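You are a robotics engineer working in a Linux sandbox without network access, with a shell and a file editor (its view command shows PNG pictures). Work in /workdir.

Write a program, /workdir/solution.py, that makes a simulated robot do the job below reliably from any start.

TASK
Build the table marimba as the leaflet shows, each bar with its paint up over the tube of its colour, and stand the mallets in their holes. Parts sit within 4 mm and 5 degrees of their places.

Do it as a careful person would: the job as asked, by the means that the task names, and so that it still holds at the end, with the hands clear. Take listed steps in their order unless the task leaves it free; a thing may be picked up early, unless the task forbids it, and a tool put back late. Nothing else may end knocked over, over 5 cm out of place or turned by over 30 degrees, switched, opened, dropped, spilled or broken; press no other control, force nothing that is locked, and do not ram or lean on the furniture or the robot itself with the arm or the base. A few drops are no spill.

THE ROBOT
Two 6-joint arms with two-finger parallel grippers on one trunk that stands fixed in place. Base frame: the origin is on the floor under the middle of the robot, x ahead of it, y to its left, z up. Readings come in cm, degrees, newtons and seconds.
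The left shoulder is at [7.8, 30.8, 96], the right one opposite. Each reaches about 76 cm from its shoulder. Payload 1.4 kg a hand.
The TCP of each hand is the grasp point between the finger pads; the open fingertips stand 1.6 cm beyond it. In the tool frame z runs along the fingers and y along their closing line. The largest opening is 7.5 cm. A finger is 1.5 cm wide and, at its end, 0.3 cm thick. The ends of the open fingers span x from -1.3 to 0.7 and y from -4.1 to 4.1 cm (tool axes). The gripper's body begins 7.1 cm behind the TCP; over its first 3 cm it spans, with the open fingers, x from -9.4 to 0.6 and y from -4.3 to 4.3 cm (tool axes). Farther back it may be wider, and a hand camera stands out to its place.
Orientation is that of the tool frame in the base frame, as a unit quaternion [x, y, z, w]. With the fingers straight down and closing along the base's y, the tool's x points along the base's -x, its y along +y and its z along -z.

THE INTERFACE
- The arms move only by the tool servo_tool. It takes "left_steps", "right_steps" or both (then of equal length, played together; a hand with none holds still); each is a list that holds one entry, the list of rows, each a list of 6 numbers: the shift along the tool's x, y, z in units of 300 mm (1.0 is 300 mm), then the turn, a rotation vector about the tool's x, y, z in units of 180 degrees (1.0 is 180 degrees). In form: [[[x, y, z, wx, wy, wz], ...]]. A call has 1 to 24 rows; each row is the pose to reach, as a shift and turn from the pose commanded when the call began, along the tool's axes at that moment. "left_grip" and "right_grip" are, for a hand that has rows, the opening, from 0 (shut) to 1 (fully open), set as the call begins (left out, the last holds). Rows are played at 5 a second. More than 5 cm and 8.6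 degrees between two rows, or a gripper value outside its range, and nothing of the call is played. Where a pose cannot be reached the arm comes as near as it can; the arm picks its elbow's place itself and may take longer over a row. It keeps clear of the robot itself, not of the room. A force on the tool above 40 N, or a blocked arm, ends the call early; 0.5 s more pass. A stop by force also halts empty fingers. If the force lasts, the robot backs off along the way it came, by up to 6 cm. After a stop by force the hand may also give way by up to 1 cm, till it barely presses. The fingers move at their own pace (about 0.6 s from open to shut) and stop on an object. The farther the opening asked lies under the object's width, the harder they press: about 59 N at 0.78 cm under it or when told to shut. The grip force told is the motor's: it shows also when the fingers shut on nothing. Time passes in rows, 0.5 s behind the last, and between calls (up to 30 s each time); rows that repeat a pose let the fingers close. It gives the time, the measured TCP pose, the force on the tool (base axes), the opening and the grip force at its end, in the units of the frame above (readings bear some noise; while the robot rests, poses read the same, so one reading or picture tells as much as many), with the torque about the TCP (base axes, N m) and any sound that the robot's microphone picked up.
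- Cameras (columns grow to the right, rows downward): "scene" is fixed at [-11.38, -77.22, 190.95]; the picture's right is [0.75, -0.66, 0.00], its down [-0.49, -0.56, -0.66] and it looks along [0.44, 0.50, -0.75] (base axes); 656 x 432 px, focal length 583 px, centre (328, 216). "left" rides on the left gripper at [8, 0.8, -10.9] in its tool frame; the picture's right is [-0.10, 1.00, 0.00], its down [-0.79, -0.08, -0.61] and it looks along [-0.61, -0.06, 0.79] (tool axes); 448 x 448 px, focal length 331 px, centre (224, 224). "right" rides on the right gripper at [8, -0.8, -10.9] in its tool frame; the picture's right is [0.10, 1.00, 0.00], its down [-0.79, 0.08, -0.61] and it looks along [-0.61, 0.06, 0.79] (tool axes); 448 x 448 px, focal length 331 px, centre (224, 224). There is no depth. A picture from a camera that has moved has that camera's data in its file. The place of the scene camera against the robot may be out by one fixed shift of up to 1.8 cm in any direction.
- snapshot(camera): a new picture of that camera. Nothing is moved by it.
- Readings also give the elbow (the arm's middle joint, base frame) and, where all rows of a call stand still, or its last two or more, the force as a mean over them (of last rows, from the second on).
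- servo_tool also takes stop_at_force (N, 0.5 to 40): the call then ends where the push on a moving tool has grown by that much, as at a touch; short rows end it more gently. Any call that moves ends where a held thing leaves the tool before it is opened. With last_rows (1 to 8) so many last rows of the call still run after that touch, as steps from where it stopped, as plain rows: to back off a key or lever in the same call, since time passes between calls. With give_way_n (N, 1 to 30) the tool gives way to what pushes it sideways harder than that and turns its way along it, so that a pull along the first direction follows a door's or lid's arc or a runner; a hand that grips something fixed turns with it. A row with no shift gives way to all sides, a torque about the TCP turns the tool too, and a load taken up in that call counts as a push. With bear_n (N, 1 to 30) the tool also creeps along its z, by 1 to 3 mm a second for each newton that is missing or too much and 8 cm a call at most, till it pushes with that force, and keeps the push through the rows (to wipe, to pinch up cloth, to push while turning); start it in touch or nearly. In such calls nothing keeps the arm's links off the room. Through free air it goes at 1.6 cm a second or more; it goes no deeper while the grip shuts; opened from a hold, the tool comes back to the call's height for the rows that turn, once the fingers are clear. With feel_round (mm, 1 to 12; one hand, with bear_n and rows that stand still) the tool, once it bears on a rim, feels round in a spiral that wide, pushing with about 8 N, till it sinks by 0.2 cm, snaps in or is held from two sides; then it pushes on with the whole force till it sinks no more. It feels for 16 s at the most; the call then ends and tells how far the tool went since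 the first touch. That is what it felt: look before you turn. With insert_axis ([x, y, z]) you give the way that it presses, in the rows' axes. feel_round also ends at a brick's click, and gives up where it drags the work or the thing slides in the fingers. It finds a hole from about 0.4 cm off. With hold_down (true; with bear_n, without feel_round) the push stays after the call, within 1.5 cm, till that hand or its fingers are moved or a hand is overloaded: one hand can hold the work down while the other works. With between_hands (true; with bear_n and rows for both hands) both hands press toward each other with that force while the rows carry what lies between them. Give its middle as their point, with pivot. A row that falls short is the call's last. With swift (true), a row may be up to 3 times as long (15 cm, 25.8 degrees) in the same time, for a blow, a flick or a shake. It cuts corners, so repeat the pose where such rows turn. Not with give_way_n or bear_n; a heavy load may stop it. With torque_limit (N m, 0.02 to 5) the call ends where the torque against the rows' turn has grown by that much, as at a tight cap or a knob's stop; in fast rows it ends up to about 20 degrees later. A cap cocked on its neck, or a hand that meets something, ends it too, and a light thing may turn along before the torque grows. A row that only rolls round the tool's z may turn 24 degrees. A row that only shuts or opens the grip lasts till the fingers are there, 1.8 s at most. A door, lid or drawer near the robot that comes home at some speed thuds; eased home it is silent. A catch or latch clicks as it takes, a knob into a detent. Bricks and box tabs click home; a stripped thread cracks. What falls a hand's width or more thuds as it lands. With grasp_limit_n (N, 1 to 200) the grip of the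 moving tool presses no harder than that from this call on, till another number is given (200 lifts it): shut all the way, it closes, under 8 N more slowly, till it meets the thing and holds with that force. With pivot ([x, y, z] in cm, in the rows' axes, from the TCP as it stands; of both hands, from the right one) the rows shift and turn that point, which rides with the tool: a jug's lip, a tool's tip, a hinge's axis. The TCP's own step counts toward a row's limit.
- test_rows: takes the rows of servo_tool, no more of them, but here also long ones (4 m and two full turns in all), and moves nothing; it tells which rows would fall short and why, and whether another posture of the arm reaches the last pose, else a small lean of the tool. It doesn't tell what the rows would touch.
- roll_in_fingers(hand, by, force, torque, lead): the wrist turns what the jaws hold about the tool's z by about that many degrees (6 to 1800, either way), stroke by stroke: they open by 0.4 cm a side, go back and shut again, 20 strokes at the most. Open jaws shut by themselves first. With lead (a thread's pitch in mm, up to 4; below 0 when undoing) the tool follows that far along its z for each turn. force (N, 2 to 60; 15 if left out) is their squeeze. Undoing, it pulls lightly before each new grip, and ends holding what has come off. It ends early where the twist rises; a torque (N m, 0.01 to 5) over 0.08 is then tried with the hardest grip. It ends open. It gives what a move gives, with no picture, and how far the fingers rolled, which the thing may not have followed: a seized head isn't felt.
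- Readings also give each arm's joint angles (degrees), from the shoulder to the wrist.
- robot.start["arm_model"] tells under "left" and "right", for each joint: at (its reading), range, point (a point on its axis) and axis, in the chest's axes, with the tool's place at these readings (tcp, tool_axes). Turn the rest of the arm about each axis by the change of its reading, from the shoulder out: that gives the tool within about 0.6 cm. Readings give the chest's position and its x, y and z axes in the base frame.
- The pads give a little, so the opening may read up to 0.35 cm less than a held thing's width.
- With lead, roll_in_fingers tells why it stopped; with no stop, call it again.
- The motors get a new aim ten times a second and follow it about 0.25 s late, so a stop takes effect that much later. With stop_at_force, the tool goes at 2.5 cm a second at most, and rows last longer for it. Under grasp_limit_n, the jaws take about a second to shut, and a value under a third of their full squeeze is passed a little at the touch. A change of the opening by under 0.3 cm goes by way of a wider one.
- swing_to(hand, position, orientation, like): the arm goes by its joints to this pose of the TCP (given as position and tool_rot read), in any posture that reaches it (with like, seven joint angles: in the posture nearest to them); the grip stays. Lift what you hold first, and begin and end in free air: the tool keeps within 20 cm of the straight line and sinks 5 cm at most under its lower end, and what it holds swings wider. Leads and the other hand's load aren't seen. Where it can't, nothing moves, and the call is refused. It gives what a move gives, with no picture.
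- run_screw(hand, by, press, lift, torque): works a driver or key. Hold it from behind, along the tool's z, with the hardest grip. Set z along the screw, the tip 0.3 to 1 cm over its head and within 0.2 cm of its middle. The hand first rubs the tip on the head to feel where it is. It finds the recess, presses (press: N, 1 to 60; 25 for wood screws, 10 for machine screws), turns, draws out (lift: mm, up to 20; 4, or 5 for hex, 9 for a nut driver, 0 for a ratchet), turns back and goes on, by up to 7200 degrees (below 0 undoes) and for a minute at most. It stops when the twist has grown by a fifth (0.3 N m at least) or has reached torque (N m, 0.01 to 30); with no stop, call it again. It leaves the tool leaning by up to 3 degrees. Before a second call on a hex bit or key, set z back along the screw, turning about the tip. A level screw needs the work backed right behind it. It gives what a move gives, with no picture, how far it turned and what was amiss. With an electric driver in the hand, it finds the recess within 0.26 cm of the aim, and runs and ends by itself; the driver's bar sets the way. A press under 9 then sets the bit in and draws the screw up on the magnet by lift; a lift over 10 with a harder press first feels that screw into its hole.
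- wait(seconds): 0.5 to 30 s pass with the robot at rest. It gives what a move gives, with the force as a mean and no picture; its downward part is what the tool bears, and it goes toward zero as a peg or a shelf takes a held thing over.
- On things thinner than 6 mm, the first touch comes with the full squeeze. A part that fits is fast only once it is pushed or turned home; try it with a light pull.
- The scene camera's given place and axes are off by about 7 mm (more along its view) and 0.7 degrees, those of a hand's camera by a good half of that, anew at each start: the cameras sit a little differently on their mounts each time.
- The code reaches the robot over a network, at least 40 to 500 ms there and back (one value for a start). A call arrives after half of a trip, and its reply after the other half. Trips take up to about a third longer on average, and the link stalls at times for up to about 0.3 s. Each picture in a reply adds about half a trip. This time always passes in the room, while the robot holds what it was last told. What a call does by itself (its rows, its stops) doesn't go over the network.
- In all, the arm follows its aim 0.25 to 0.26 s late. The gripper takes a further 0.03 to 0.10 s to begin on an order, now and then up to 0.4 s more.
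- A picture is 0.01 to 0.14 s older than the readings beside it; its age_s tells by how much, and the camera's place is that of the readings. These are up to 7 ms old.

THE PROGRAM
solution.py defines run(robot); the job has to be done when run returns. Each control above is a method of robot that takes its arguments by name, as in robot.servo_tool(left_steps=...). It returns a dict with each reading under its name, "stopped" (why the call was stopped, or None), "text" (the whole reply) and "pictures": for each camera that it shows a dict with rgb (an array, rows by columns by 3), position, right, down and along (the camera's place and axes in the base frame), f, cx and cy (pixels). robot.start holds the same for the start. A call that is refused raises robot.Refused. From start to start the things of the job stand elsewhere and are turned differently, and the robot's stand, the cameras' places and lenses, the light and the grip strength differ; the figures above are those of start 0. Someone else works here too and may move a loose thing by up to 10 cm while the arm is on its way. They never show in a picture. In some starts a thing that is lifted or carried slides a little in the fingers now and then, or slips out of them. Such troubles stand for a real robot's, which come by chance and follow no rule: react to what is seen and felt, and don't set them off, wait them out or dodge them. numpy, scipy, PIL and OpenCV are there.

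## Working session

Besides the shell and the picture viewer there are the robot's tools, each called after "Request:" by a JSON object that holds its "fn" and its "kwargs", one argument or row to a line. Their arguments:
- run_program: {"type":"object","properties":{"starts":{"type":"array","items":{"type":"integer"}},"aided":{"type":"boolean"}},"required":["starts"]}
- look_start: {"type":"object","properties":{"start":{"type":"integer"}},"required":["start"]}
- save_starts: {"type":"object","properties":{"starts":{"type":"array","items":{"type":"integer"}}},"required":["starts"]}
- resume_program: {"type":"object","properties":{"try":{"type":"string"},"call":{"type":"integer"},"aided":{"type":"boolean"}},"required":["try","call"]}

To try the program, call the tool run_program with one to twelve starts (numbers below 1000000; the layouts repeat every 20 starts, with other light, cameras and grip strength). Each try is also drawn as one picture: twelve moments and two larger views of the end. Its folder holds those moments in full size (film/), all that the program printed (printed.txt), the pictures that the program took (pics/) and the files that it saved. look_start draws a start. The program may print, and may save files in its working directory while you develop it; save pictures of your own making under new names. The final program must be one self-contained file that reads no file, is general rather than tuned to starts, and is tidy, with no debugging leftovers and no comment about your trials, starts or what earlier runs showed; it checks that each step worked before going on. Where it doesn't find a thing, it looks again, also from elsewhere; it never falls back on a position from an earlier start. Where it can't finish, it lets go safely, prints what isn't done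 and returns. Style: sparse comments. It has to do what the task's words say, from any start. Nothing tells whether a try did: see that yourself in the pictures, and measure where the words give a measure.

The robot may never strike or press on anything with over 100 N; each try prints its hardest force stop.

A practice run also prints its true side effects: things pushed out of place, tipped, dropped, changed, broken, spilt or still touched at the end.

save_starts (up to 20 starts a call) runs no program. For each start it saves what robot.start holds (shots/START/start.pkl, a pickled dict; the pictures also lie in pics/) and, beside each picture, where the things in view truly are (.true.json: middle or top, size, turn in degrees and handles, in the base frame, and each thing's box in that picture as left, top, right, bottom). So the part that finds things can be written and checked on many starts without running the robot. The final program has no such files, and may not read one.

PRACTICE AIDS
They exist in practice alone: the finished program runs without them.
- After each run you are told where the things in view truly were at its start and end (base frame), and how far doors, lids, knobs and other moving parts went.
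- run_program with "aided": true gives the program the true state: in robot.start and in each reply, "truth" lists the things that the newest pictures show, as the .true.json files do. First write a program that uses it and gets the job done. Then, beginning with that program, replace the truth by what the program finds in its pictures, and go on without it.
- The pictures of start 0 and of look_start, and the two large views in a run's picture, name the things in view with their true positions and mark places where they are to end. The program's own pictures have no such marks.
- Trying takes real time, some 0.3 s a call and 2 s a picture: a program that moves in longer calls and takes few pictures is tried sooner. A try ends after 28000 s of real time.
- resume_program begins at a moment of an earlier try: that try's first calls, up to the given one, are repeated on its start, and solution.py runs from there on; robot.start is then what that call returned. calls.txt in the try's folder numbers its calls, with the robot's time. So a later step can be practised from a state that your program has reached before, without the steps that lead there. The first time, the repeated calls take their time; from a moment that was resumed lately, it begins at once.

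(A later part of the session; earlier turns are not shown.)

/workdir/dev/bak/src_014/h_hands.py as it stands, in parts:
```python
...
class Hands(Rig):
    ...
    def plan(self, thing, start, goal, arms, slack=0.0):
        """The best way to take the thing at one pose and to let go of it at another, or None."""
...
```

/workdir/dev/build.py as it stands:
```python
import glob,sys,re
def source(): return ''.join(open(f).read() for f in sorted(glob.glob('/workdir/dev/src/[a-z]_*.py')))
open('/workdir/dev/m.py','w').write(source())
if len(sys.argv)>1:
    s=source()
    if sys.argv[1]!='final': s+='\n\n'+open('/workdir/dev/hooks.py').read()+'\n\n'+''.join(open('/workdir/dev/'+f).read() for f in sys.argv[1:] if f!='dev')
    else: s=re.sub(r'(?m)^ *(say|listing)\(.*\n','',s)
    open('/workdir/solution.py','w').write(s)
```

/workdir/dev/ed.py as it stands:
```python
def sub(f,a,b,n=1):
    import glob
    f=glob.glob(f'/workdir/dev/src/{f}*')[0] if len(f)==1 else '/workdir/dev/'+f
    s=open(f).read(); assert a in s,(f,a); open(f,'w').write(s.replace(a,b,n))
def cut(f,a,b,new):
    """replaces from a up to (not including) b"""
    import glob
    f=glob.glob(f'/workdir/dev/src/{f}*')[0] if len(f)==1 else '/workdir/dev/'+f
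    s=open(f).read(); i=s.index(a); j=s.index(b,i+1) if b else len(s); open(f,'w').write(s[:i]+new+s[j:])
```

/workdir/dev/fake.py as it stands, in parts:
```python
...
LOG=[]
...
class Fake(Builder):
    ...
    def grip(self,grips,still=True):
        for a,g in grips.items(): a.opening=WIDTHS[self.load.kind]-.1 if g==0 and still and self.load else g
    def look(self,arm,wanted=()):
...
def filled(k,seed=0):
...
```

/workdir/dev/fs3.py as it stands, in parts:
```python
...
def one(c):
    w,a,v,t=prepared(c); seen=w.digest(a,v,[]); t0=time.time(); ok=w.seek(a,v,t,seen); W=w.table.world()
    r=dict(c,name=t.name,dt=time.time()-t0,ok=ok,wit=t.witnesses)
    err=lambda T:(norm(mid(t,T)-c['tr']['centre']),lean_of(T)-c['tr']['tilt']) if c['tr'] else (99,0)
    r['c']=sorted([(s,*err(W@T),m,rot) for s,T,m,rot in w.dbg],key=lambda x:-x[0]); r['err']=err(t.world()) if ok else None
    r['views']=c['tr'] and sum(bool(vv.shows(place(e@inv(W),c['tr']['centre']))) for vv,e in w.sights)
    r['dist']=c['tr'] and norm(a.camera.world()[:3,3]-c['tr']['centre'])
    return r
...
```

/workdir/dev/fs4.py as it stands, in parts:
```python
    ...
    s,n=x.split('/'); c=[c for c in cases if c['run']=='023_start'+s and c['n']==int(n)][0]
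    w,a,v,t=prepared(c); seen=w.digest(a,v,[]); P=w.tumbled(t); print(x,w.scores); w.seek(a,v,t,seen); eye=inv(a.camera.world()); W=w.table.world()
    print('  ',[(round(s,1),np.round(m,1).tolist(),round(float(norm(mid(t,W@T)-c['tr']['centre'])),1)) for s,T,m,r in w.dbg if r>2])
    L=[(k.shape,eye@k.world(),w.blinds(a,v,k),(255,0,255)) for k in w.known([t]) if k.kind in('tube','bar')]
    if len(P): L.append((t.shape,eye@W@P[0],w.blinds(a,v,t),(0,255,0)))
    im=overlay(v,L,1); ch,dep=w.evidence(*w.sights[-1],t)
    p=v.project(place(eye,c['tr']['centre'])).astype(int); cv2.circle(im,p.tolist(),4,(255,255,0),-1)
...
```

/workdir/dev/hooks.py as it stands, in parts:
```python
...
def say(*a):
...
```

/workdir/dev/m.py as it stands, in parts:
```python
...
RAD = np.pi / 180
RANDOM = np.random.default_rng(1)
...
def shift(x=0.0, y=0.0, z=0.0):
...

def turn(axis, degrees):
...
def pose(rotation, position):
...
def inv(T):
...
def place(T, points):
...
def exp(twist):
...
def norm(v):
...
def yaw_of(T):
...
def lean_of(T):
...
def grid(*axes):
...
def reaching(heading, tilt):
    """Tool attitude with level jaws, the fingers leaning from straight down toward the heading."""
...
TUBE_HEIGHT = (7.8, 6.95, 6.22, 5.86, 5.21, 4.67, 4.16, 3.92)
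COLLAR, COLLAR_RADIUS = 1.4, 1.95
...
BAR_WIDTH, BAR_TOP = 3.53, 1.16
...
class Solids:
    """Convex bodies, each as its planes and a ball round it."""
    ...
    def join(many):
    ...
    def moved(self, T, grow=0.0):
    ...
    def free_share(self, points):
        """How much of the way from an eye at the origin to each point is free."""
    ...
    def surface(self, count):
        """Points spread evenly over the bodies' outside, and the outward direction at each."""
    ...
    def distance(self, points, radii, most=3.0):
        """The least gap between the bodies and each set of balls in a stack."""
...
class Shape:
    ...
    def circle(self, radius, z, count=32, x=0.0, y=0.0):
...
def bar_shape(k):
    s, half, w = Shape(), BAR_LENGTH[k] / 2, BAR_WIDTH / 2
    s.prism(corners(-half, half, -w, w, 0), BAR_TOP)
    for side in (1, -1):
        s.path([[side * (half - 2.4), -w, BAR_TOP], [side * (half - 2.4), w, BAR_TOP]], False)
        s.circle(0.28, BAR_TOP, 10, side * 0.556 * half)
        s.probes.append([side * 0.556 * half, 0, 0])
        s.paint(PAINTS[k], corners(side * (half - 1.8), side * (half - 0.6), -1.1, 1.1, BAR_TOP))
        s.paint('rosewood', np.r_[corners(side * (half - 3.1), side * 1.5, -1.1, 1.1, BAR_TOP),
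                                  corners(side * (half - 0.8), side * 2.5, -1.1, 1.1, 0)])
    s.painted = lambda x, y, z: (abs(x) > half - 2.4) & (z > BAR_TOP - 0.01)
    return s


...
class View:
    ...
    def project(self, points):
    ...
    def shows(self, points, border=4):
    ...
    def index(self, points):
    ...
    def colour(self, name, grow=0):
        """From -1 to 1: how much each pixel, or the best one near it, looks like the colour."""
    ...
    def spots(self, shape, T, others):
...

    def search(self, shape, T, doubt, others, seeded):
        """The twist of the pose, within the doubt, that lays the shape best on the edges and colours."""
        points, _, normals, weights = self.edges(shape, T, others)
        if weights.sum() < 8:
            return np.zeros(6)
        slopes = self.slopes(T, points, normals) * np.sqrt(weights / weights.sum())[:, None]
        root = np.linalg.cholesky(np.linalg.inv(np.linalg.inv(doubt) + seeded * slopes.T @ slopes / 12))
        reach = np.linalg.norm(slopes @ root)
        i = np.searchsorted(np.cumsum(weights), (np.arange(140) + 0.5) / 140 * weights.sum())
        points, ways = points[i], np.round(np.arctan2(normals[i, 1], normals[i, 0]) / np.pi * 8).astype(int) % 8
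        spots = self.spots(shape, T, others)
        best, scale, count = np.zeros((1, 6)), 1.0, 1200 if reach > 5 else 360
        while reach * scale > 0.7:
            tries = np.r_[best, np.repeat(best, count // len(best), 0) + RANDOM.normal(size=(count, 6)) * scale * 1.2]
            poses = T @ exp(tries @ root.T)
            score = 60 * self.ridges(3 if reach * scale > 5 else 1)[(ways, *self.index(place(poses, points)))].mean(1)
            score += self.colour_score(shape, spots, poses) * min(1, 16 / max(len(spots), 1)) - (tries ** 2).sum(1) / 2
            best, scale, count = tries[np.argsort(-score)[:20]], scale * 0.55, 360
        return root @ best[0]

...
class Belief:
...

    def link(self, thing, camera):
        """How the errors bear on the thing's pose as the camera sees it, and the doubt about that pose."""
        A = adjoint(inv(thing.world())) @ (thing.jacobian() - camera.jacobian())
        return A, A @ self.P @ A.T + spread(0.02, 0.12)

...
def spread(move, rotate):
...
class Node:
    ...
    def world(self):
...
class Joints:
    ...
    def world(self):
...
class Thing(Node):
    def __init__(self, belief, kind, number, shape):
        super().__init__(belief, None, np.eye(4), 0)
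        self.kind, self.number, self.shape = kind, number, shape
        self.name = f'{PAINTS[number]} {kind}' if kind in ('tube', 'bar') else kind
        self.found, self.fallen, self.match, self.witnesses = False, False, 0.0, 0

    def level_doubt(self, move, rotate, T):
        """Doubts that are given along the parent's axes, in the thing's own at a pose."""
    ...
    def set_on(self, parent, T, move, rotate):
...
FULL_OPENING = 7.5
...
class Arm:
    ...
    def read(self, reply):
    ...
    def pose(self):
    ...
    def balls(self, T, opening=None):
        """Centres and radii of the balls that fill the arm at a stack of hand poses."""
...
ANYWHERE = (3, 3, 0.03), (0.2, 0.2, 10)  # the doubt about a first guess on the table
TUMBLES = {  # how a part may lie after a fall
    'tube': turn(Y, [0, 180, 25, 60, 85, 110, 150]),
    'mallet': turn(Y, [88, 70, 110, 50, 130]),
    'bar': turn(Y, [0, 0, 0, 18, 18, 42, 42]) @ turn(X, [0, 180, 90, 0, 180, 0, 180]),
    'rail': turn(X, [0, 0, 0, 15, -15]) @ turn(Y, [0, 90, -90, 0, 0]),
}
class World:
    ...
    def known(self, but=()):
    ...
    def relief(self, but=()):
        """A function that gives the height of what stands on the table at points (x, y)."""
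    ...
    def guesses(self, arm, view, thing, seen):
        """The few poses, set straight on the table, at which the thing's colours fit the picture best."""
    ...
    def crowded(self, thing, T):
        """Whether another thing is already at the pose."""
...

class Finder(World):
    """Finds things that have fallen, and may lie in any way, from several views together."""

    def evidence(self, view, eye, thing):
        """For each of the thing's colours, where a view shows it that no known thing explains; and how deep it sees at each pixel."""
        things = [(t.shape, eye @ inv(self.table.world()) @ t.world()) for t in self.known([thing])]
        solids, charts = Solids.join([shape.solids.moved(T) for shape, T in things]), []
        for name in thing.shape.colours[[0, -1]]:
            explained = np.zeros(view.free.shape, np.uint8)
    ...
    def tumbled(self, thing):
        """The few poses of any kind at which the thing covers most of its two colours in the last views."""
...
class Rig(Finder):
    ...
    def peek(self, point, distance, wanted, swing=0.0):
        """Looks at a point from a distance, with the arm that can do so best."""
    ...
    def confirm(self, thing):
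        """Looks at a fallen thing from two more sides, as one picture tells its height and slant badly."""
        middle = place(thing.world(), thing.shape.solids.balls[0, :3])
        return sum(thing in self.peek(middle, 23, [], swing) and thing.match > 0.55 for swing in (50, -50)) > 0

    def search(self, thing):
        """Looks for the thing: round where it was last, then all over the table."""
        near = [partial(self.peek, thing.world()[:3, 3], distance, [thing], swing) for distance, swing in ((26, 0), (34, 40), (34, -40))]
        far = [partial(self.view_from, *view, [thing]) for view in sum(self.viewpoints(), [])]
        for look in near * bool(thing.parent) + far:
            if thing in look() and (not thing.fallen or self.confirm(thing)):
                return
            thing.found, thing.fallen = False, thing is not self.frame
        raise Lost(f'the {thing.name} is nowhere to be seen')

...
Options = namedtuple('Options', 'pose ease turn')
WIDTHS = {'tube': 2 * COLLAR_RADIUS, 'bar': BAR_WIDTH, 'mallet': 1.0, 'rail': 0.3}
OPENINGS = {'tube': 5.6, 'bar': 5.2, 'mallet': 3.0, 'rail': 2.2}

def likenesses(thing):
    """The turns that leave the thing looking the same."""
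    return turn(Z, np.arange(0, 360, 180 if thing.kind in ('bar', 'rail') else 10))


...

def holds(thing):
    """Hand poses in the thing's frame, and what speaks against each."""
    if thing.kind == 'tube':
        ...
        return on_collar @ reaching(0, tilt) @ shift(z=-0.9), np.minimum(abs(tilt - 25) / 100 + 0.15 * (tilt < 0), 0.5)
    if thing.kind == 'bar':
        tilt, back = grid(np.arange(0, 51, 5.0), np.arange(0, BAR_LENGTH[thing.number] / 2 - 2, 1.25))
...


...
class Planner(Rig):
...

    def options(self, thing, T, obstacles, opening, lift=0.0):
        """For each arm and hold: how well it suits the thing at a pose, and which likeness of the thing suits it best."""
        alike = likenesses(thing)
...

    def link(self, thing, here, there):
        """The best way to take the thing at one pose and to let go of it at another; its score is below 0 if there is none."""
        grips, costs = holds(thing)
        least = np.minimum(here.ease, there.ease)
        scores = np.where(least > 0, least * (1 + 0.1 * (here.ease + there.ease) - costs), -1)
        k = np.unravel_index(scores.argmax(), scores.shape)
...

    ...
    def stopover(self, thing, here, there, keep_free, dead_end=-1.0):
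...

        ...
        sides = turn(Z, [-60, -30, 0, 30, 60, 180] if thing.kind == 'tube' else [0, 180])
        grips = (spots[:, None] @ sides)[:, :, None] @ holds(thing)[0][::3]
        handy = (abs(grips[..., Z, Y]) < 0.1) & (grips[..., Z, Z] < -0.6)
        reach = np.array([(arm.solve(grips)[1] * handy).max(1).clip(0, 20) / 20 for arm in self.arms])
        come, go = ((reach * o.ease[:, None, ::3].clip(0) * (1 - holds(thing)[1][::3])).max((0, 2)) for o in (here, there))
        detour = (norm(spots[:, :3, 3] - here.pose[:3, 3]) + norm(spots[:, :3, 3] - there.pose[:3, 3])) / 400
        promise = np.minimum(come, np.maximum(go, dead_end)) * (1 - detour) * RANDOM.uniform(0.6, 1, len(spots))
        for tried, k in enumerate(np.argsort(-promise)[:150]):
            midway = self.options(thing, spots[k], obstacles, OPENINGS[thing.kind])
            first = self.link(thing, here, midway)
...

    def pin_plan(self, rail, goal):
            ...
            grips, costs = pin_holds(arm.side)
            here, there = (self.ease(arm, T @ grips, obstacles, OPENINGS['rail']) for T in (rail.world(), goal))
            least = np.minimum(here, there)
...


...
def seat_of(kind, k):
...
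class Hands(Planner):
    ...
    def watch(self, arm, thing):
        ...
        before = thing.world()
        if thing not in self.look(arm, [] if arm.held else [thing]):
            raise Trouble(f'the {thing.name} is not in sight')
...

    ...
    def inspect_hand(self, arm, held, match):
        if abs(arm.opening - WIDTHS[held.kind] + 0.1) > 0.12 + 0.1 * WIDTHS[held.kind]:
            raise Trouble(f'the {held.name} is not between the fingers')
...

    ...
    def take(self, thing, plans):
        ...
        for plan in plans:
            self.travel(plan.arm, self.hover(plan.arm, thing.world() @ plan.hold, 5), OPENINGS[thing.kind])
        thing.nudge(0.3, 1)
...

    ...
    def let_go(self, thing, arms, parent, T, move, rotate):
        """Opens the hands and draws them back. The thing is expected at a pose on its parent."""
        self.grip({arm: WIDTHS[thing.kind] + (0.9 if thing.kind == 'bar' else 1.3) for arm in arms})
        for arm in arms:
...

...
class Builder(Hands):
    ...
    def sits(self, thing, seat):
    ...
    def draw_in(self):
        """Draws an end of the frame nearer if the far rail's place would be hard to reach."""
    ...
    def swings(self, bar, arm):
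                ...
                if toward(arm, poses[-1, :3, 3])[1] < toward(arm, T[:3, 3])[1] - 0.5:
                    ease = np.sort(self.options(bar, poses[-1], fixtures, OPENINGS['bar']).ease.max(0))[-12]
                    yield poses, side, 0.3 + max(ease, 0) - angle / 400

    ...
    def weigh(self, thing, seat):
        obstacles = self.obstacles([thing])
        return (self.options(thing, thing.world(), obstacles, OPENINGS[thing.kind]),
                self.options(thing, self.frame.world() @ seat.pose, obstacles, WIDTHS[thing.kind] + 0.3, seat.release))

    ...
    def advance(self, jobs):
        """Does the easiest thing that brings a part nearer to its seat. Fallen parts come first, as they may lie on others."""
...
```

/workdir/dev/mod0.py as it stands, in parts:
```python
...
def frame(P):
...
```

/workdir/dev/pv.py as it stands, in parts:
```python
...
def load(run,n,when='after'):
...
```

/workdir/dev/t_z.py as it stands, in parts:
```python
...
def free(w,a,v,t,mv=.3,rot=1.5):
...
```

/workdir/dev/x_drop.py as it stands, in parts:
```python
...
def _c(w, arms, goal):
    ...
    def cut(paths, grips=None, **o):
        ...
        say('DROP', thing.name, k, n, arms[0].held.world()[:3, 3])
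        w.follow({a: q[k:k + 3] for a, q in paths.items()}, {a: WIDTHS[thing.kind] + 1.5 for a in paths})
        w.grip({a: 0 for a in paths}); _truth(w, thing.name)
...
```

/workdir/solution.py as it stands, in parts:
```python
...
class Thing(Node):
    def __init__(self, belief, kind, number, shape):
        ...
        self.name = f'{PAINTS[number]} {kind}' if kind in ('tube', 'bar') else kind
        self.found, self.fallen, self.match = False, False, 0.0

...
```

View /workdir/tmp/a.png

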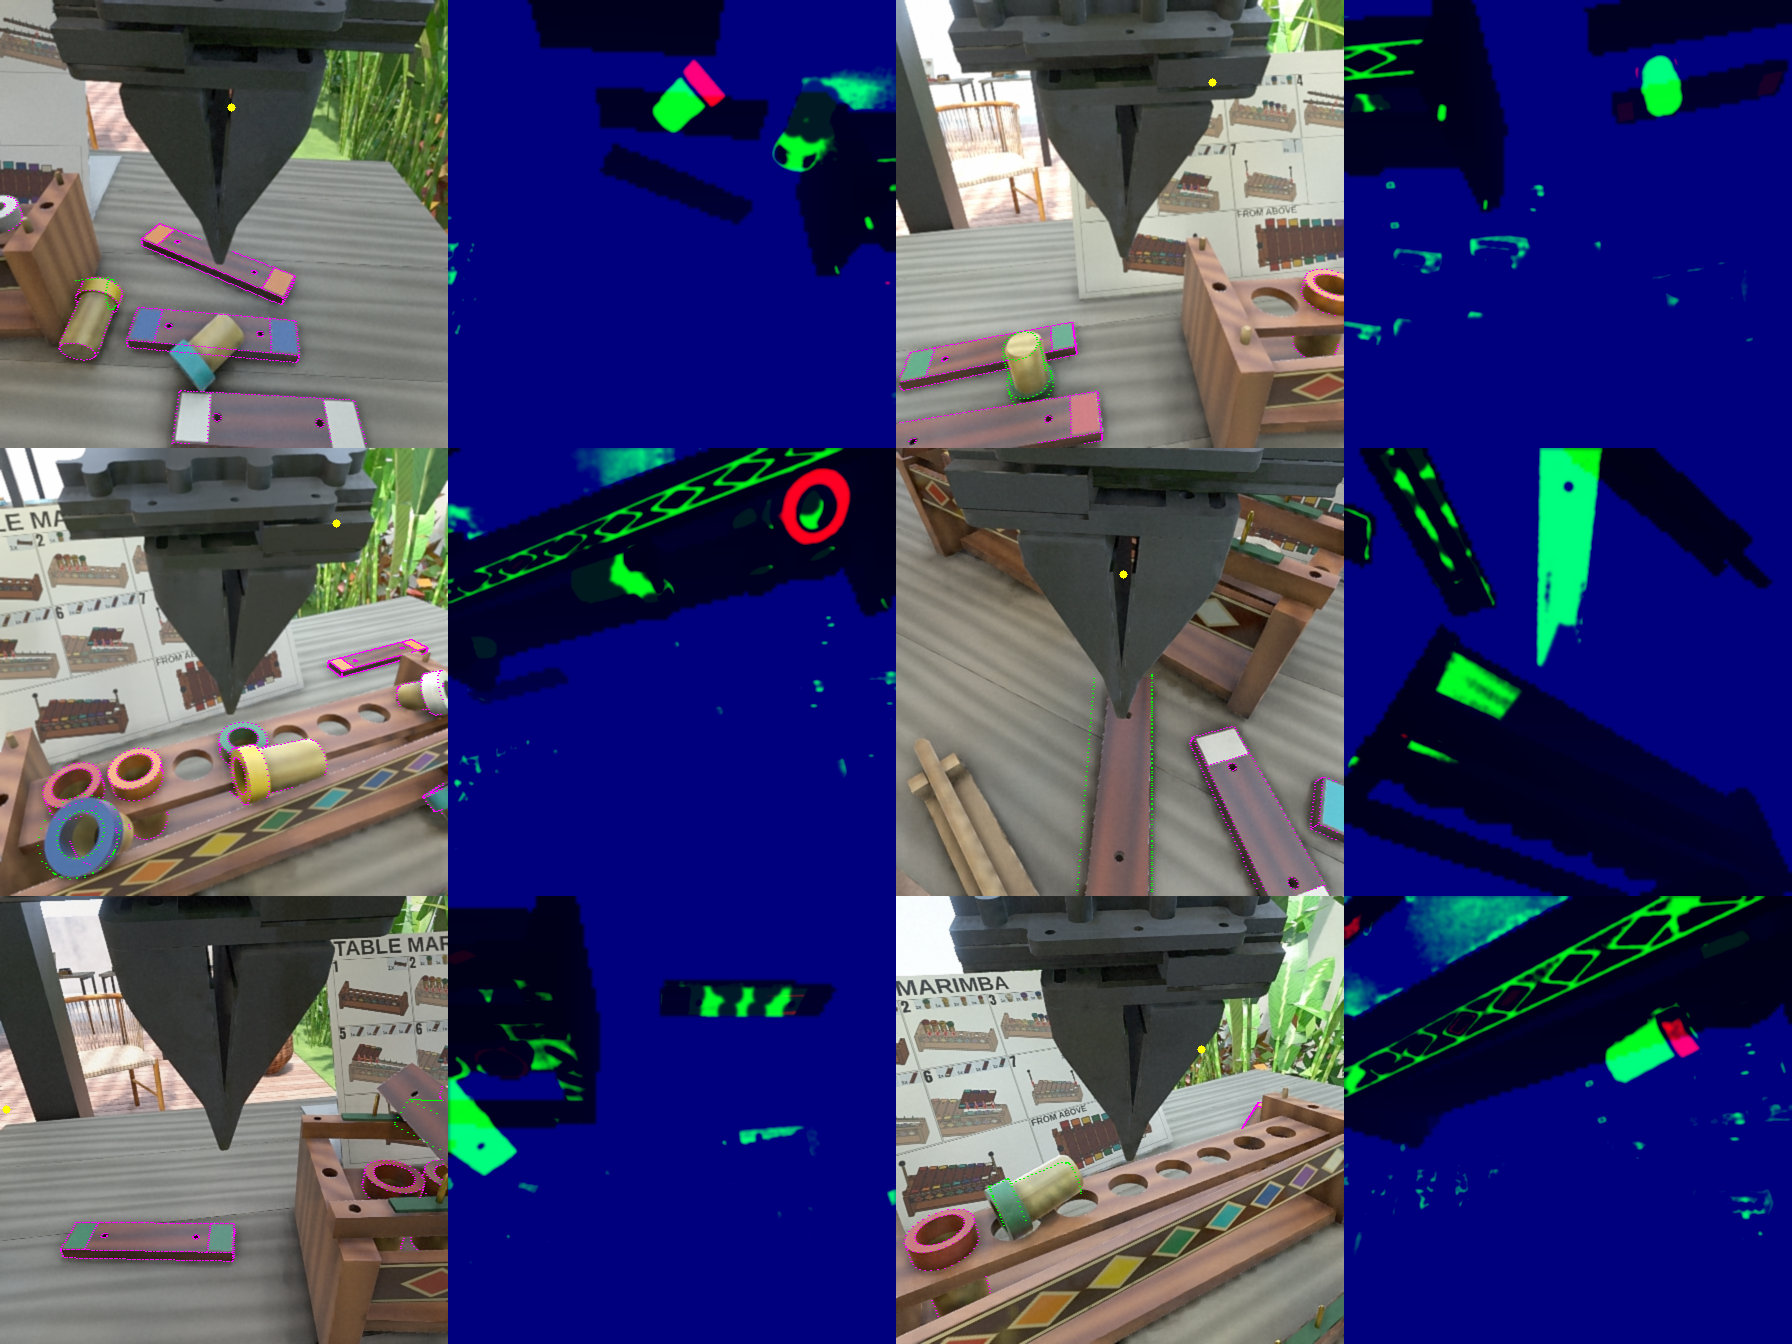

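```bash
cd /workdir/dev; cat > e_.py <<'EOF'
from ed import *
cut('f','class Finder(World):',None,'''class Traces:
    """Where some views show the two colours of a thing and no known thing explains them. Poses are in the table's frame."""

    def __init__(self, thing, sights, others, relief, front):
        self.thing, self.relief, self.front = thing, relief, front
        self.surface, self.normals = thing.shape.solids.surface(211)
        self.kinds = 1 - thing.shape.painted(*self.surface.T)
        self.solids = Solids.join([shape.solids.moved(T) for shape, T in others])
        self.sights = []
        for view, eye in sights:
            solids, charts = self.solids.moved(eye), []
            for name, radius in zip(thing.shape.colours[[0, -1]], (1.1, 1.7)):
                explained = np.zeros(view.free.shape, np.uint8)
                points = np.concatenate([place(eye @ T, shape.spots[shape.colours == name]) for shape, T in others])
                for point in points[view.shows(points, -20) & (solids.free_share(points) > 0.97)]:
                    cv2.circle(explained, view.project(point).astype(int).tolist(), int(view.f * radius / point[Z]), 1, -1)
                charts.append(cv2.GaussianBlur(np.clip(view.colour(name), -0.7, 1 - 0.9 * explained), (0, 0), 1.5))
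            v, u = grid(*(np.arange(1.5, n, 4) for n in view.free.shape))
            depths = 99 * solids.free_share(99 * view.rays(np.c_[u, v])).reshape(len(view.free) // 4, -1)
            self.sights.append((view, eye, np.array(charts), depths))

    def misfit(self, poses):
        """How far the thing would float, sink into the table, or lie before its front edge."""
        x, y, z = np.moveaxis(place(poses, self.surface[::7]), -1, 0)
        return ((z - self.relief(x, y)).min(1) - 0.9).clip(0) + (-0.3 - z.min(1)).clip(0) + (self.front - x.mean(1)).clip(0)

    def cover(self, poses, step=1):
        """How much of its colours the thing would cover at each pose. Some of both counts more than much of one."""
        total, kinds = -self.misfit(poses), self.kinds[::step]
        for view, eye, charts, depths in self.sights:
            points, outward = place(eye @ poses, self.surface[::step]), self.normals[::step] @ (eye @ poses)[:, :3, :3].swapaxes(1, 2)
            v, u = view.index(points)
            areas = (-points * outward).sum(-1).clip(0) * (points[..., Z] < depths[v // 4, u // 4] + 0.5) / norm(points).clip(15) ** 3
            covered = charts[kinds, v, u] * areas @ np.eye(2)[kinds] * 300 * step
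            total += (covered / np.sqrt(abs(covered) + 1)).sum(1)
        return total

    def scatter(self, count=5000):
        """Random poses at which a point of the thing lies on a pixel of its colour."""
        poses = [np.eye(4)]
        for (view, eye, charts, _), kind in itertools.product(self.sights, (0, 1)):
            pixels, camera = np.argwhere(charts[kind] > 0.4)[:, ::-1], inv(eye)
            if len(pixels):
                rays = view.rays(RANDOM.choice(pixels, count)) @ camera[:3, :3].T
                far = (22 * RANDOM.random(count) ** 1.5 - camera[Z, 3]) / rays[:, Z]
                attitudes = turn(Z, RANDOM.uniform(0, 360, count)) @ RANDOM.choice(TUMBLES[self.thing.kind], count)
                points = RANDOM.choice(self.surface[self.kinds == kind], count)
                tries = shift(*(camera[:3, 3] + rays * far[:, None]).T) @ attitudes @ shift(*-points.T)
                poses += list(tries[(far > 8) & (far < 55) & (self.misfit(tries) < 0.5)])
        return np.array(poses)

    def likeliest(self):
        """A few unlike poses that cover most, bred from the scattered ones."""
        *middle, size = self.thing.shape.solids.balls[0]
        poses, centre = self.scatter(), shift(*middle)
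        for keep, scale, step in ((150, 1, 5), (100, 1, 3), (60, 0.8, 3), (40, 0.7, 2), (24, 0.6, 2), (16, 0.5, 1), (10, 0.4, 1), (7, 0.3, 1), (5, 0, 1)):
            scores, best = self.cover(poses, step), []
            marks = np.c_[(poses @ centre)[:, :3, 3], 3 * poses[:, :3, Z]]
            for _ in range(keep):
                best.append(scores.argmax())
                apart = norm(marks - marks[best[-1]])
                scores -= 99 * (apart < 1.8) + (apart < 6) * 2 / keep
            steps = RANDOM.normal(size=(1500 // keep, keep, 6)) * scale * np.repeat([0.7, 40 / size], 3)
            poses = np.r_[poses[best], poses[best * len(steps)] @ centre @ exp(steps.reshape(-1, 6)) @ inv(centre)]
        return poses[:keep]

    def fit(self, T, doubt):
        """Fits the thing's edges to all the views, near a pose. Returns the better pose, and how well each view agrees."""
        sights = sorted(self.sights, key=lambda sight: norm((sight[1] @ T)[:3, 3]))
        for _ in range(2):
            merits, left = [], doubt
            for view, eye, *_ in sights:
                wide = left + spread(0.25, 1)
                fit = view.fit(self.thing.shape, eye @ T, wide, Solids.join([view.fingers, self.solids.moved(eye)]), seeded=True)
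                if fit and fit.length > 15:
                    merits.append(max(min(fit.length, 150) ** 0.5 * (fit.edges - 0.5) - fit.surprise / 15, -3))
                    gain = left @ np.linalg.inv(wide) * (merits[-1] > -1)
                    T, left = T @ exp(gain @ fit.twist), left - gain @ (wide - fit.doubt) @ gain.T
            if max(merits, default=-9) < 0:
                break
            doubt = np.linalg.inv(np.linalg.inv(doubt) + np.linalg.inv(left + spread(0.3, 3)))
        return T, np.array(merits)


class Finder(World):
    """Finds things that have fallen, and may lie in any way, from the last views together."""

    def candidates(self, arm, view, thing, seen, traces):
        """Where the thing may be: each time what it is on, its pose there, and the doubt about its place and attitude."""
        for T in self.guesses(arm, view, thing, seen):
            yield self.table, T, *ANYWHERE
        for k in range(8 if thing.kind in ('tube', 'bar') else 2):
            seat = seat_of(thing.kind, k).pose
            yield self.frame, shift(z=TUBE_HEIGHT[k] - TUBE_HEIGHT[thing.number]) @ seat if thing.kind == 'tube' else seat, (0.15, 0.15, 0.3), 1.5
        for T in traces.likeliest():
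            yield self.table, T, 1.5, 14
        if thing.parent is self.table:
            yield self.table, thing.T, 0.6, 8

    def seek(self, arm, view, thing, seen):
        if not thing.fallen:
            return super().seek(arm, view, thing, seen)
        others = [(t.shape, inv(self.table.world()) @ t.world()) for t in self.known([thing])]
        traces, best = Traces(thing, self.sights, others, self.relief([thing]), self.frame.T[X, 3] - 34), (2, None, 0)
        self.dbg, self.traces = [], traces
        for parent, T, move, rotate in self.candidates(arm, view, thing, seen, traces):
            base = inv(self.table.world()) @ parent.world()
            if traces.cover((base @ T)[None])[0] > 0:
                T, merits = traces.fit(base @ T, thing.level_doubt(move, rotate, T))
                cover = traces.cover(T[None])[0]
                score = (merits.sum() + cover / 2) * (1.1 if np.min(rotate) < 2 else 1)
                self.dbg.append((score, T, [cover, *merits], np.min(rotate)))
                if score > best[0] and min(cover, merits.sum()) > 0.3 and not self.crowded(thing, self.table.world() @ T):
                    best = score, (parent, inv(base) @ T, np.minimum(move, 0.4), np.minimum(rotate, 4)), (merits > 0.7).sum()
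        thing.found, thing.witnesses = bool(best[1]), best[2]
        if thing.found:
            thing.set_on(*best[1])
        return thing.found
''')
sub('b',"        s.circle(0.28, BAR_TOP, 10, side * 0.556 * half)\n","        for z in (0, BAR_TOP):\n            s.circle(0.28, z, 10, side * 0.556 * half)\n")
sub('fs4.py',"P=w.tumbled(t); print(x,w.scores); w.seek(a,v,t,seen);","w.seek(a,v,t,seen); P=[d[1] for d in sorted(w.dbg,key=lambda d:-d[0])]; print(x);")
sub('fs4.py',"ch,dep=w.evidence(*w.sights[-1],t)","ch,dep=w.traces.sights[-1][2:]")
sub('fs4.py',"(round(s,1),","(round(float(s),1),")
EOF
python e_.py; python build.py; time python fs3.py -v | cut -c1-130 | grep -v "^14 [12].. teal" | head -70
```

```text
tube 105 good 73 near 11 far 1 time 1.0150820005507697
11 34 green tube 81 d18 v1 -- 1.6:(17.6,22) 1.2:(26.4,26) 1.0:(19.3,23)
11 206 teal tube 43 d33 v1 -- 
12 42 green tube 180 d37 v2 -- 0.3:(32.5,-59) 0.3:(28.2,-101) -0.3:(21.3,-67)
12 60 green tube 180 d44 v1 -- 2.5:(0.5,-2) 0.8:(2.7,-87) -0.1:(2.4,-65)
12 113 yellow tube 86 d39 v1 -- 1.9:(61.6,22) 0.8:(61.5,-69) 0.3:(61.7,-2)
12 116 yellow tube 86 d35 v1 -- 
12 236 teal tube 73 d38 v1 OK 2.9:(5.6,-9) 2.5:(1.4,-4) 0.1:(2.8,73)
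14 52 green tube 0 d29 v2 -- 3.9:(0.3,0) 2.4:(1.4,0)* 0.3:(21.4,50)
15 21 red tube 85 d41 v1 OK 5.7:(1.7,-0) 5.6:(1.7,-0) 5.5:(1.8,-0)
15 44 orange tube 90 d28 v1 OK 7.4:(1.7,-1) 6.9:(1.7,-1) 6.7:(1.5,1)
15 45 orange tube 90 d34 v2 OK 12.3:(1.5,0) 5.3:(1.6,7) 3.5:(0.8,19)
15 52 orange tube 74 d21 v1 OK 7.4:(1.5,1) 7.0:(1.2,1) 4.1:(1.4,-19)
15 53 orange tube 74 d32 v2 OK 13.9:(1.4,1) 13.7:(1.4,1) 4.2:(1.4,-19)
15 54 orange tube 74 d36 v3 OK 19.5:(1.5,1) 19.0:(1.5,1) 18.9:(1.4,1)
15 78 green tube 85 d36 v1 -- 0.7:(2.8,-42) 0.3:(1.5,62) 0.1:(1.6,18)
15 79 green tube 85 d44 v2 OK 4.9:(1.8,-0) 1.1:(4.0,55) 0.7:(1.0,11)
15 80 green tube 85 d40 v3 OK 9.7:(1.8,-0) 9.4:(1.9,-0) -2.7:(1.7,53)
15 88 green tube 85 d36 v2 -- 1.5:(35.5,47) 1.0:(35.2,41) 0.8:(44.9,45)
15 97 green tube 85 d41 v2 -- 
15 106 green tube 85 d39 v1 -- 
15 111 green tube 85 d26 v2 OK 10.1:(1.9,-0) 9.8:(1.9,-0) 9.8:(1.9,-0)
15 187 blue tube 80 d25 v1 OK 6.5:(1.8,3) 6.4:(1.8,2) 6.3:(1.8,3)
15 222 teal tube 104 d45 v1 -- 1.5:(11.8,54) 0.8:(12.7,-2) 0.8:(30.5,-73)
18 42 green tube 85 d41 v1 -- 0.1:(62.6,49) 0.0:(63.2,-47)
18 51 green tube 85 d36 v1 -- 0.1:(49.0,45) 0.1:(51.7,4) 0.0:(45.1,6)
8 143 teal tube 65 d35 v1 OK 5.9:(1.3,-1) 5.8:(1.2,-1) 3.9:(1.4,3)
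bar 15 good 7 near 6 far 1 time 0.8613809744517008
17 186 teal bar 0 d28 v1 OK 5.7:(2.2,28) 5.5:(1.2,6) 5.4:(1.3,7)
17 212 blue bar 9 d27 v1 OK 6.3:(1.2,1) 6.2:(1.3,0) 5.9:(1.1,1)
20 160 red bar 138 d22 v1 OK 3.1:(2.3,19) 2.5:(3.0,20) -0.2:(5.3,-17)
20 162 red bar 138 d31 v3 OK 5.4:(1.2,19) -1.6:(5.6,-76) -2.1:(4.3,4)
20 167 red bar 138 d26 v1 OK 2.8:(43.5,-23) 0.8:(41.7,-21) -0.7:(41.7,18)
20 181 red bar 138 d26 v2 -- 0.7:(2.5,-97) -0.1:(7.1,26) -0.2:(3.2,17)
20 211 blue bar 0 d29 v1 OK 6.8:(1.4,0)* 6.3:(1.4,1) 2.0:(21.1,120)
20 227 orange bar 180 d25 v1 OK 6.3:(1.2,-13) 6.0:(10.1,-4) 5.1:(6.9,-6)
real	1m22.543s
user	2m40.381s
sys	0m2.084s
```

```bash
cd /workdir/dev; cat > e_.py <<'EOF'
from ed import *
cut('f','    def candidates(self',None,'''    def candidates(self, thing, traces, guesses):
        """Where the thing may be: each time what it is on, its pose there, and the doubt about its place and attitude."""
        loose = [*traces.likeliest(), *[thing.T] * (thing.parent is self.table)]
        flat = [shift(*T[:2, 3]) @ turn(Z, yaw_of(T)) for T in loose if lean_of(T) < 25 and T[Z, 3] < 2.5 and thing.kind != 'mallet']
        seats = [seat_of(thing.kind, k).pose for k in range(8 if thing.kind in ('tube', 'bar') else 2)]
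        if thing.kind == 'tube':
            seats = [shift(z=height - TUBE_HEIGHT[thing.number]) @ T for T, height in zip(seats, TUBE_HEIGHT)]
        return ([(self.table, T, 1.5, 14) for T in loose] + [(self.table, T, *ANYWHERE) for T in [*guesses, *flat]]
                + [(self.frame, T, (0.15, 0.15, 0.3), 1.5) for T in seats])

    def locate(self, thing, guesses=()):
        """Sets the thing where the views agree best, if anywhere."""
        others = [(t.shape, inv(self.table.world()) @ t.world()) for t in self.known([thing])]
        traces, best = Traces(thing, self.sights, others, self.relief([thing]), self.frame.T[X, 3] - 34), Find(2, None, 0, False)
        self.dbg, self.traces = [], traces
        for parent, T, move, rotate in self.candidates(thing, traces, guesses):
            base, plain = inv(self.table.world()) @ parent.world(), np.min(rotate) < 2
            if traces.cover((base @ T)[None])[0] > 0:
                T, merits = traces.fit(base @ T, thing.level_doubt(move, rotate, T))
                cover = traces.cover(T[None])[0]
                score = (merits.sum() + cover / 2) * (1.15 if plain else 1)
                self.dbg.append((score, T, [cover, *merits], np.min(rotate)))
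                if score > best.score and min(cover, merits.sum()) > 0.3 and not self.crowded(thing, self.table.world() @ T):
                    where = parent, inv(base) @ T, np.minimum(move, 0.4), np.minimum(rotate, 4)
                    best = Find(score, where, (merits > 0.7).sum(), plain and parent is self.table)
        thing.found = bool(best.where)
        if thing.found:
            thing.set_on(*best.where)
        say('LOCATE', thing.name, thing.found and (thing.world()[:3, 3], round(lean_of(thing.world()))), best[2:], [(round(float(s), 1), np.round(m, 1).tolist(), float(r)) for s, T, m, r in sorted(self.dbg, key=lambda d: -d[0])[:3]])
        return best

    def seek(self, arm, view, thing, seen):
        if not thing.fallen:
            return super().seek(arm, view, thing, seen)
        return bool(self.locate(thing, self.guesses(arm, view, thing, seen)).where)
''')
sub('f','class Traces:',"Find = namedtuple('Find', 'score where witnesses straight')\n\n\nclass Traces:")
sub('d','self.found, self.fallen, self.match, self.witnesses = False, False, 0.0, 0','self.found, self.fallen, self.match = False, False, 0.0')
cut('g',"        return sum(thing in self.peek(middle, 23","    def search(self","""        for swing in (50, -50):
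            self.peek(middle, 23, [], swing)
        find = self.locate(thing)
        thing.fallen = not find.straight
        return find.witnesses > 1

""")
sub('g',"        for look in near * bool","        self.sights.clear()\n        for look in near * bool(thing.parent) + far:\n#X")
cut('g','#X','            if thing in look()','')
sub('h',"[] if arm.held else [thing]","[] if arm.held or thing.fallen else [thing]")
# holds
cut('h',"WIDTHS = {","def likenesses","""SPARE = 1.75  # how much wider than a part the jaws come to it


""")
cut('h',"def holds(thing):","    if thing.kind == 'bar':",'''def width_of(thing, hold):
    """How wide the thing is between the jaws."""
    across = {'tube': 2 * COLLAR_RADIUS, 'bar': BAR_WIDTH, 'mallet': 1.0, 'rail': 0.3}[thing.kind]
    return np.where((thing.kind == 'tube') & (abs(hold[..., Z, Y]) > 0.7), TUBE_HEIGHT[thing.number], across)


def holds(thing):
    """Hand poses in the thing's frame, and what speaks against each."""
    if thing.kind == 'tube':
        top, tilt = TUBE_HEIGHT[thing.number], np.r_[0:63:4.0, 68:181:8.0, -172:0:8.0]
        roll, short = grid([0, 180] * (top < FULL_OPENING - 0.5), [0, 0.4, 0.8])
        on_ends = shift(z=top / 2) @ turn(Y, 90) @ turn(Z, 90 + roll) @ shift(z=-short)
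        on_collar = shift(z=top - 0.9 + 0.3 * np.cos(tilt * RAD)) @ reaching(0, tilt) @ shift(z=-0.9)
        return np.r_[on_ends, on_collar], np.r_[0.3 + short / 4, np.minimum(abs(tilt - 25) / 100 + 0.15 * (tilt < 0), 0.5)]
''')
cut('h',"    def options(self","    def link(self",'''    def options(self, thing, T, obstacles, spare=SPARE, lift=0.0):
        """For each arm and hold: how well it suits the thing at a pose, and which likeness of the thing suits it best."""
        alike, grips = likenesses(thing), holds(thing)[0]
        poses, widths = (shift(z=lift) @ T @ alike)[:, None] @ grips, width_of(thing, grips)
        slopes = abs(poses[..., Z, Y])
        ease = np.full((2, *slopes.shape), -1.0)
        for width in set(widths):
            chosen = (widths == width) & (slopes < (0.75 if thing.fallen else 0.25))
            for k, arm in enumerate(self.arms):
                ease[k, chosen] = self.ease(arm, poses[chosen], obstacles, min(width + spare, FULL_OPENING)) * (1 - slopes[chosen] ** 2)
        return Options(T, ease.max(1), alike[ease.argmax(1)])

''')
sub('h',"handy = (abs(grips[..., Z, Y]) < 0.1)","handy = (abs(grips[..., Z, Y]) < 0.25)")
sub('h',"""        come, go = ((reach * o.ease[:, None, ::3].clip(0) * (1 - holds(thing)[1][::3])).max((0, 2)) for o in (here, there))
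""","""        worths = (np.maximum.reduceat(o.ease.clip(0) * (1 - costs), range(0, len(costs), 3), 1) for o in (here, there))
        come, go = ((reach * worth[:, None]).max((0, 2)) for worth in worths)
""")
sub('h',"        grips = (spots[:, None] @ sides)[:, :, None] @ holds(thing)[0][::3]\n","        grips, costs = holds(thing)\n        grips = (spots[:, None] @ sides)[:, :, None] @ grips[::3]\n")
sub('h',"self.options(thing, spots[k], obstacles, OPENINGS[thing.kind])","self.options(thing, spots[k], obstacles)")
sub('h',"obstacles, OPENINGS['rail'])","obstacles, width_of(rail, grips[0]) + SPARE)")
sub('h',"""        if abs(arm.opening - WIDTHS[held.kind] + 0.1) > 0.12 + 0.1 * WIDTHS[held.kind]:""","""        width = width_of(held, inv(held.T))
        if abs(arm.opening - width + 0.1) > 0.12 + 0.1 * width:""")
sub('h',"plan.hold, 5), OPENINGS[thing.kind])","plan.hold, 5), min(width_of(thing, plan.hold) + SPARE, FULL_OPENING))")
sub('h',"{arm: WIDTHS[thing.kind] + (0.9","{arm: arm.opening + 0.1 + (0.9")
sub('i',"fixtures, OPENINGS['bar'])","fixtures)")
sub('i',"thing.world(), obstacles, OPENINGS[thing.kind])","thing.world(), obstacles)")
sub('i',"obstacles, WIDTHS[thing.kind] + 0.3, seat.release)","obstacles, 0.3, seat.release)")
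sub('fake.py',"WIDTHS[self.load.kind]-.1 if g==0 and still and self.load else g","float(width_of(self.load,inv(self.load.world())@a.pose()))-.1 if g==0 and still and self.load else g")
sub('x_drop.py',"WIDTHS[thing.kind] + 1.5","a.opening + 1.5")
sub('fs3.py',",wit=t.witnesses","")
EOF
python e_.py; python build.py; grep -n "WIDTHS\|OPENINGS" src/* hooks.py; cat > ft.py <<'EOF'
"""ft.py ZONE n: random fallen tubes on the kinematic stand-in"""
exec(open('/workdir/dev/fake.py').read().split("if __name__=='__main__':\n    for k")[0])
def one(arg):
    zone,seed=arg; rng=np.random.default_rng(seed); w=filled(int(rng.integers(20))); w.draw_in(); k=int(rng.integers(8)); t=w.tubes[k]
    for o in w.tubes:
        if o is not t and (o.number<4<=k or (o.number<4)==(k<4) and rng.random()<.5): o.set_on(w.frame,seat_of('tube',o.number).pose,0,0)
    surf=t.shape.solids.surface(300)[0]; ob=Solids.join([o.shape.fences.moved(o.world()) for o in w.known([t])]); F=w.frame.world()
    for _ in range(500):
        x,y,z={'open':(rng.uniform(-24,-2),rng.choice([-1,1])*rng.uniform(24,48),0),'front':(rng.uniform(-13,-6.5),rng.uniform(-22,22),0),'mid':(rng.uniform(-22,-11),rng.uniform(-24,24),0),'shelf':(rng.uniform(-4,.5),rng.uniform(-16,16),9)}[zone]
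        best=None; yaw=rng.uniform(0,360) if zone!='shelf' or rng.random()<.4 else rng.choice([90,270])+rng.normal()*20
        for tilt in [180] if rng.random()<.08 else np.arange(60,121,4):
            T=shift(z=np.arange(8,0,-.1))@F@shift(x,y,z)@turn(Z,yaw)@turn(Y,tilt)@shift(z=-TUBE_HEIGHT[k]*.6); P=place(T,surf)
            free=(ob.distance(P,0)>0)&(P[...,Z].min(1)>74.3); n=free.argmin()
            if n>0 and (best is None or n>best[0]): best=n,T[n-1]
        if best and best[0]>40: break
    t.set_on(w.table,inv(w.table.world())@best[1],0,0); t.fallen=True; LOG.clear(); t0=time.time(); seat=seat_of('tube',k); end='ok'
    try:
        for _ in range(6):
            if w.sits(t,seat): break
            w.advance([(seat,t)])
        else: end='LOOP'
    except Trouble as e: end='FAIL '+str(e)[:14]
    short=lambda l:{'FIT_IN':'+','SET_DOWN':'>','DRAG':'~','TROUBLE':'!','RECOVER':'R'}[l.split()[0]]+(l.split('score ')[1][1:3]+l.split('tilt')[1][:4] if 'score' in l else '')
    return end,f"{seed} {t.name[:6]} ({x:.0f},{y:.0f}) yaw {yaw%360:.0f} lean {lean_of(best[1]):.0f} {time.time()-t0:.0f}s {end} "+' '.join(map(short,LOG))
if __name__=='__main__':
    from multiprocessing import Pool
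    for zone in sys.argv[1].split(','):
        R=Pool(2).map(one,[(zone,s) for s in range(int(sys.argv[2]))],1); print(zone,'ok',sum(r[0]=='ok' for r in R),len(R))
        for r in R:
            if r[0]!='ok' or '-v' in sys.argv: print('  ',r[1])
EOF
time python ft.py open,front,mid,shelf 12 -v
```

```text
open ok 12 12
   0 blue t (-6,39) yaw 12 lean 104 20s ok >.1 124 >.5 84  +.6 56 
   1 teal t (-17,44) yaw 284 lean 64 4s ok +.6 52 
   2 yellow (-11,29) yaw 241 lean 96 11s ok >.4 108 +.8 44 
   3 red tu (-3,-31) yaw 113 lean 88 12s ok >.5 68  +.9 40 
   4 white  (-11,-43) yaw 284 lean 104 6s ok +.5 68 
   5 purple (-23,-34) yaw 351 lean 64 3s ok +.7 56 
   6 teal t (-2,-40) yaw 352 lean 96 9s ok >.5 108 +.7 56 
   7 blue t (-12,48) yaw 16 lean 180 10s ok >.5 132 +.6 60 
   8 yellow (-5,-35) yaw 70 lean 84 8s ok >.6 90  +.7 56 
   9 purple (-8,45) yaw 299 lean 64 4s ok +.8 44 
   10 white  (-13,-41) yaw 271 lean 76 4s ok +.5 68 
   11 orange (-7,40) yaw 174 lean 88 9s ok >.5 84  +.9 40 
front ok 8 12
   0 blue t (-9,-9) yaw 233 lean 84 27s ok >.1 36  +.4 52 
   1 teal t (-10,2) yaw 284 lean 92 29s ok >.2 90  >.6 84  +.8 56 
   2 yellow (-13,-10) yaw 241 lean 80 12s ok >.5 68  +.6 52 
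   3 red tu (-12,10) yaw 211 lean 84 13s ok +.3 28 
   4 white  (-12,16) yaw 284 lean 76 30s ok >.1 90  +.4 68 
   5 purple (-13,-20) yaw 351 lean 80 10s ok >.5 108 +.7 68 
   6 teal t (-11,8) yaw 352 lean 112 25s FAIL no way to moun !
   7 blue t (-9,1) yaw 249 lean 84 5s FAIL no way to moun !
   8 yellow (-11,-17) yaw 70 lean 88 12s ok >.5 90  +.6 60 
   9 purple (-8,-9) yaw 355 lean 80 7s FAIL no way to moun !
   10 white  (-8,-16) yaw 349 lean 80 4s FAIL no way to moun !
   11 orange (-12,20) yaw 99 lean 108 7s ok >.5 92  +.9 40 
mid ok 11 12
   0 blue t (-12,15) yaw 12 lean 96 10s ok >.3 132 +.6 60 
   1 teal t (-22,12) yaw 284 lean 68 3s ok +.6 60 
   2 yellow (-15,3) yaw 241 lean 84 3s ok +.6 60 
   3 red tu (-13,8) yaw 154 lean 84 13s ok +.4 60 
   4 white  (-16,19) yaw 284 lean 60 5s ok +.6 36 
   5 purple (-11,7) yaw 351 lean 120 22s FAIL no way to moun !
   6 teal t (-21,-22) yaw 352 lean 116 11s ok >.6 132 +.8 52 
   7 blue t (-17,-9) yaw 160 lean 76 12s ok >.6 60  +.9 44 
   8 yellow (-17,-12) yaw 70 lean 100 9s ok >.5 90  +.7 56 
   9 purple (-17,-1) yaw 299 lean 72 3s ok +.7 52 
   10 white  (-11,16) yaw 271 lean 72 17s ok >.5 100 +.6 60 
   11 orange (-15,-6) yaw 99 lean 76 16s ok +.2 56 
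shelf ok 12 12
   0 blue t (-4,11) yaw 263 lean 76 19s ok >.2 90  +.6 56 
   1 teal t (-2,-5) yaw 80 lean 84 27s ok >.2 124 >.6 84  +.8 56 
   2 yellow (-3,-2) yaw 279 lean 80 13s ok >.2 90  +.6 52 
   3 red tu (-2,-2) yaw 69 lean 88 14s ok >.3 132 +.6 60 
   4 white  (-2,-2) yaw 60 lean 80 10s ok >.5 124 +.8 56 
   5 purple (-3,-2) yaw 94 lean 76 29s ok >.0 90  >.5 90  +.7 56 
   6 teal t (-0,-16) yaw 253 lean 80 14s ok >.6 4 h +.0 36 
   7 blue t (-3,-8) yaw 269 lean 72 19s ok >.1 90  +.9 44 
   8 yellow (-3,-10) yaw 293 lean 72 7s ok +.3 52 
   9 purple (-4,-16) yaw 287 lean 76 11s ok +.3 56 
   10 white  (-2,2) yaw 71 lean 60 14s ok >.4 108 +.7 56 
   11 orange (-2,5) yaw 50 lean 92 9s ok >.6 90  +.9 40 
real	5m21.136s
user	10m16.894s
sys	0m5.402s
```

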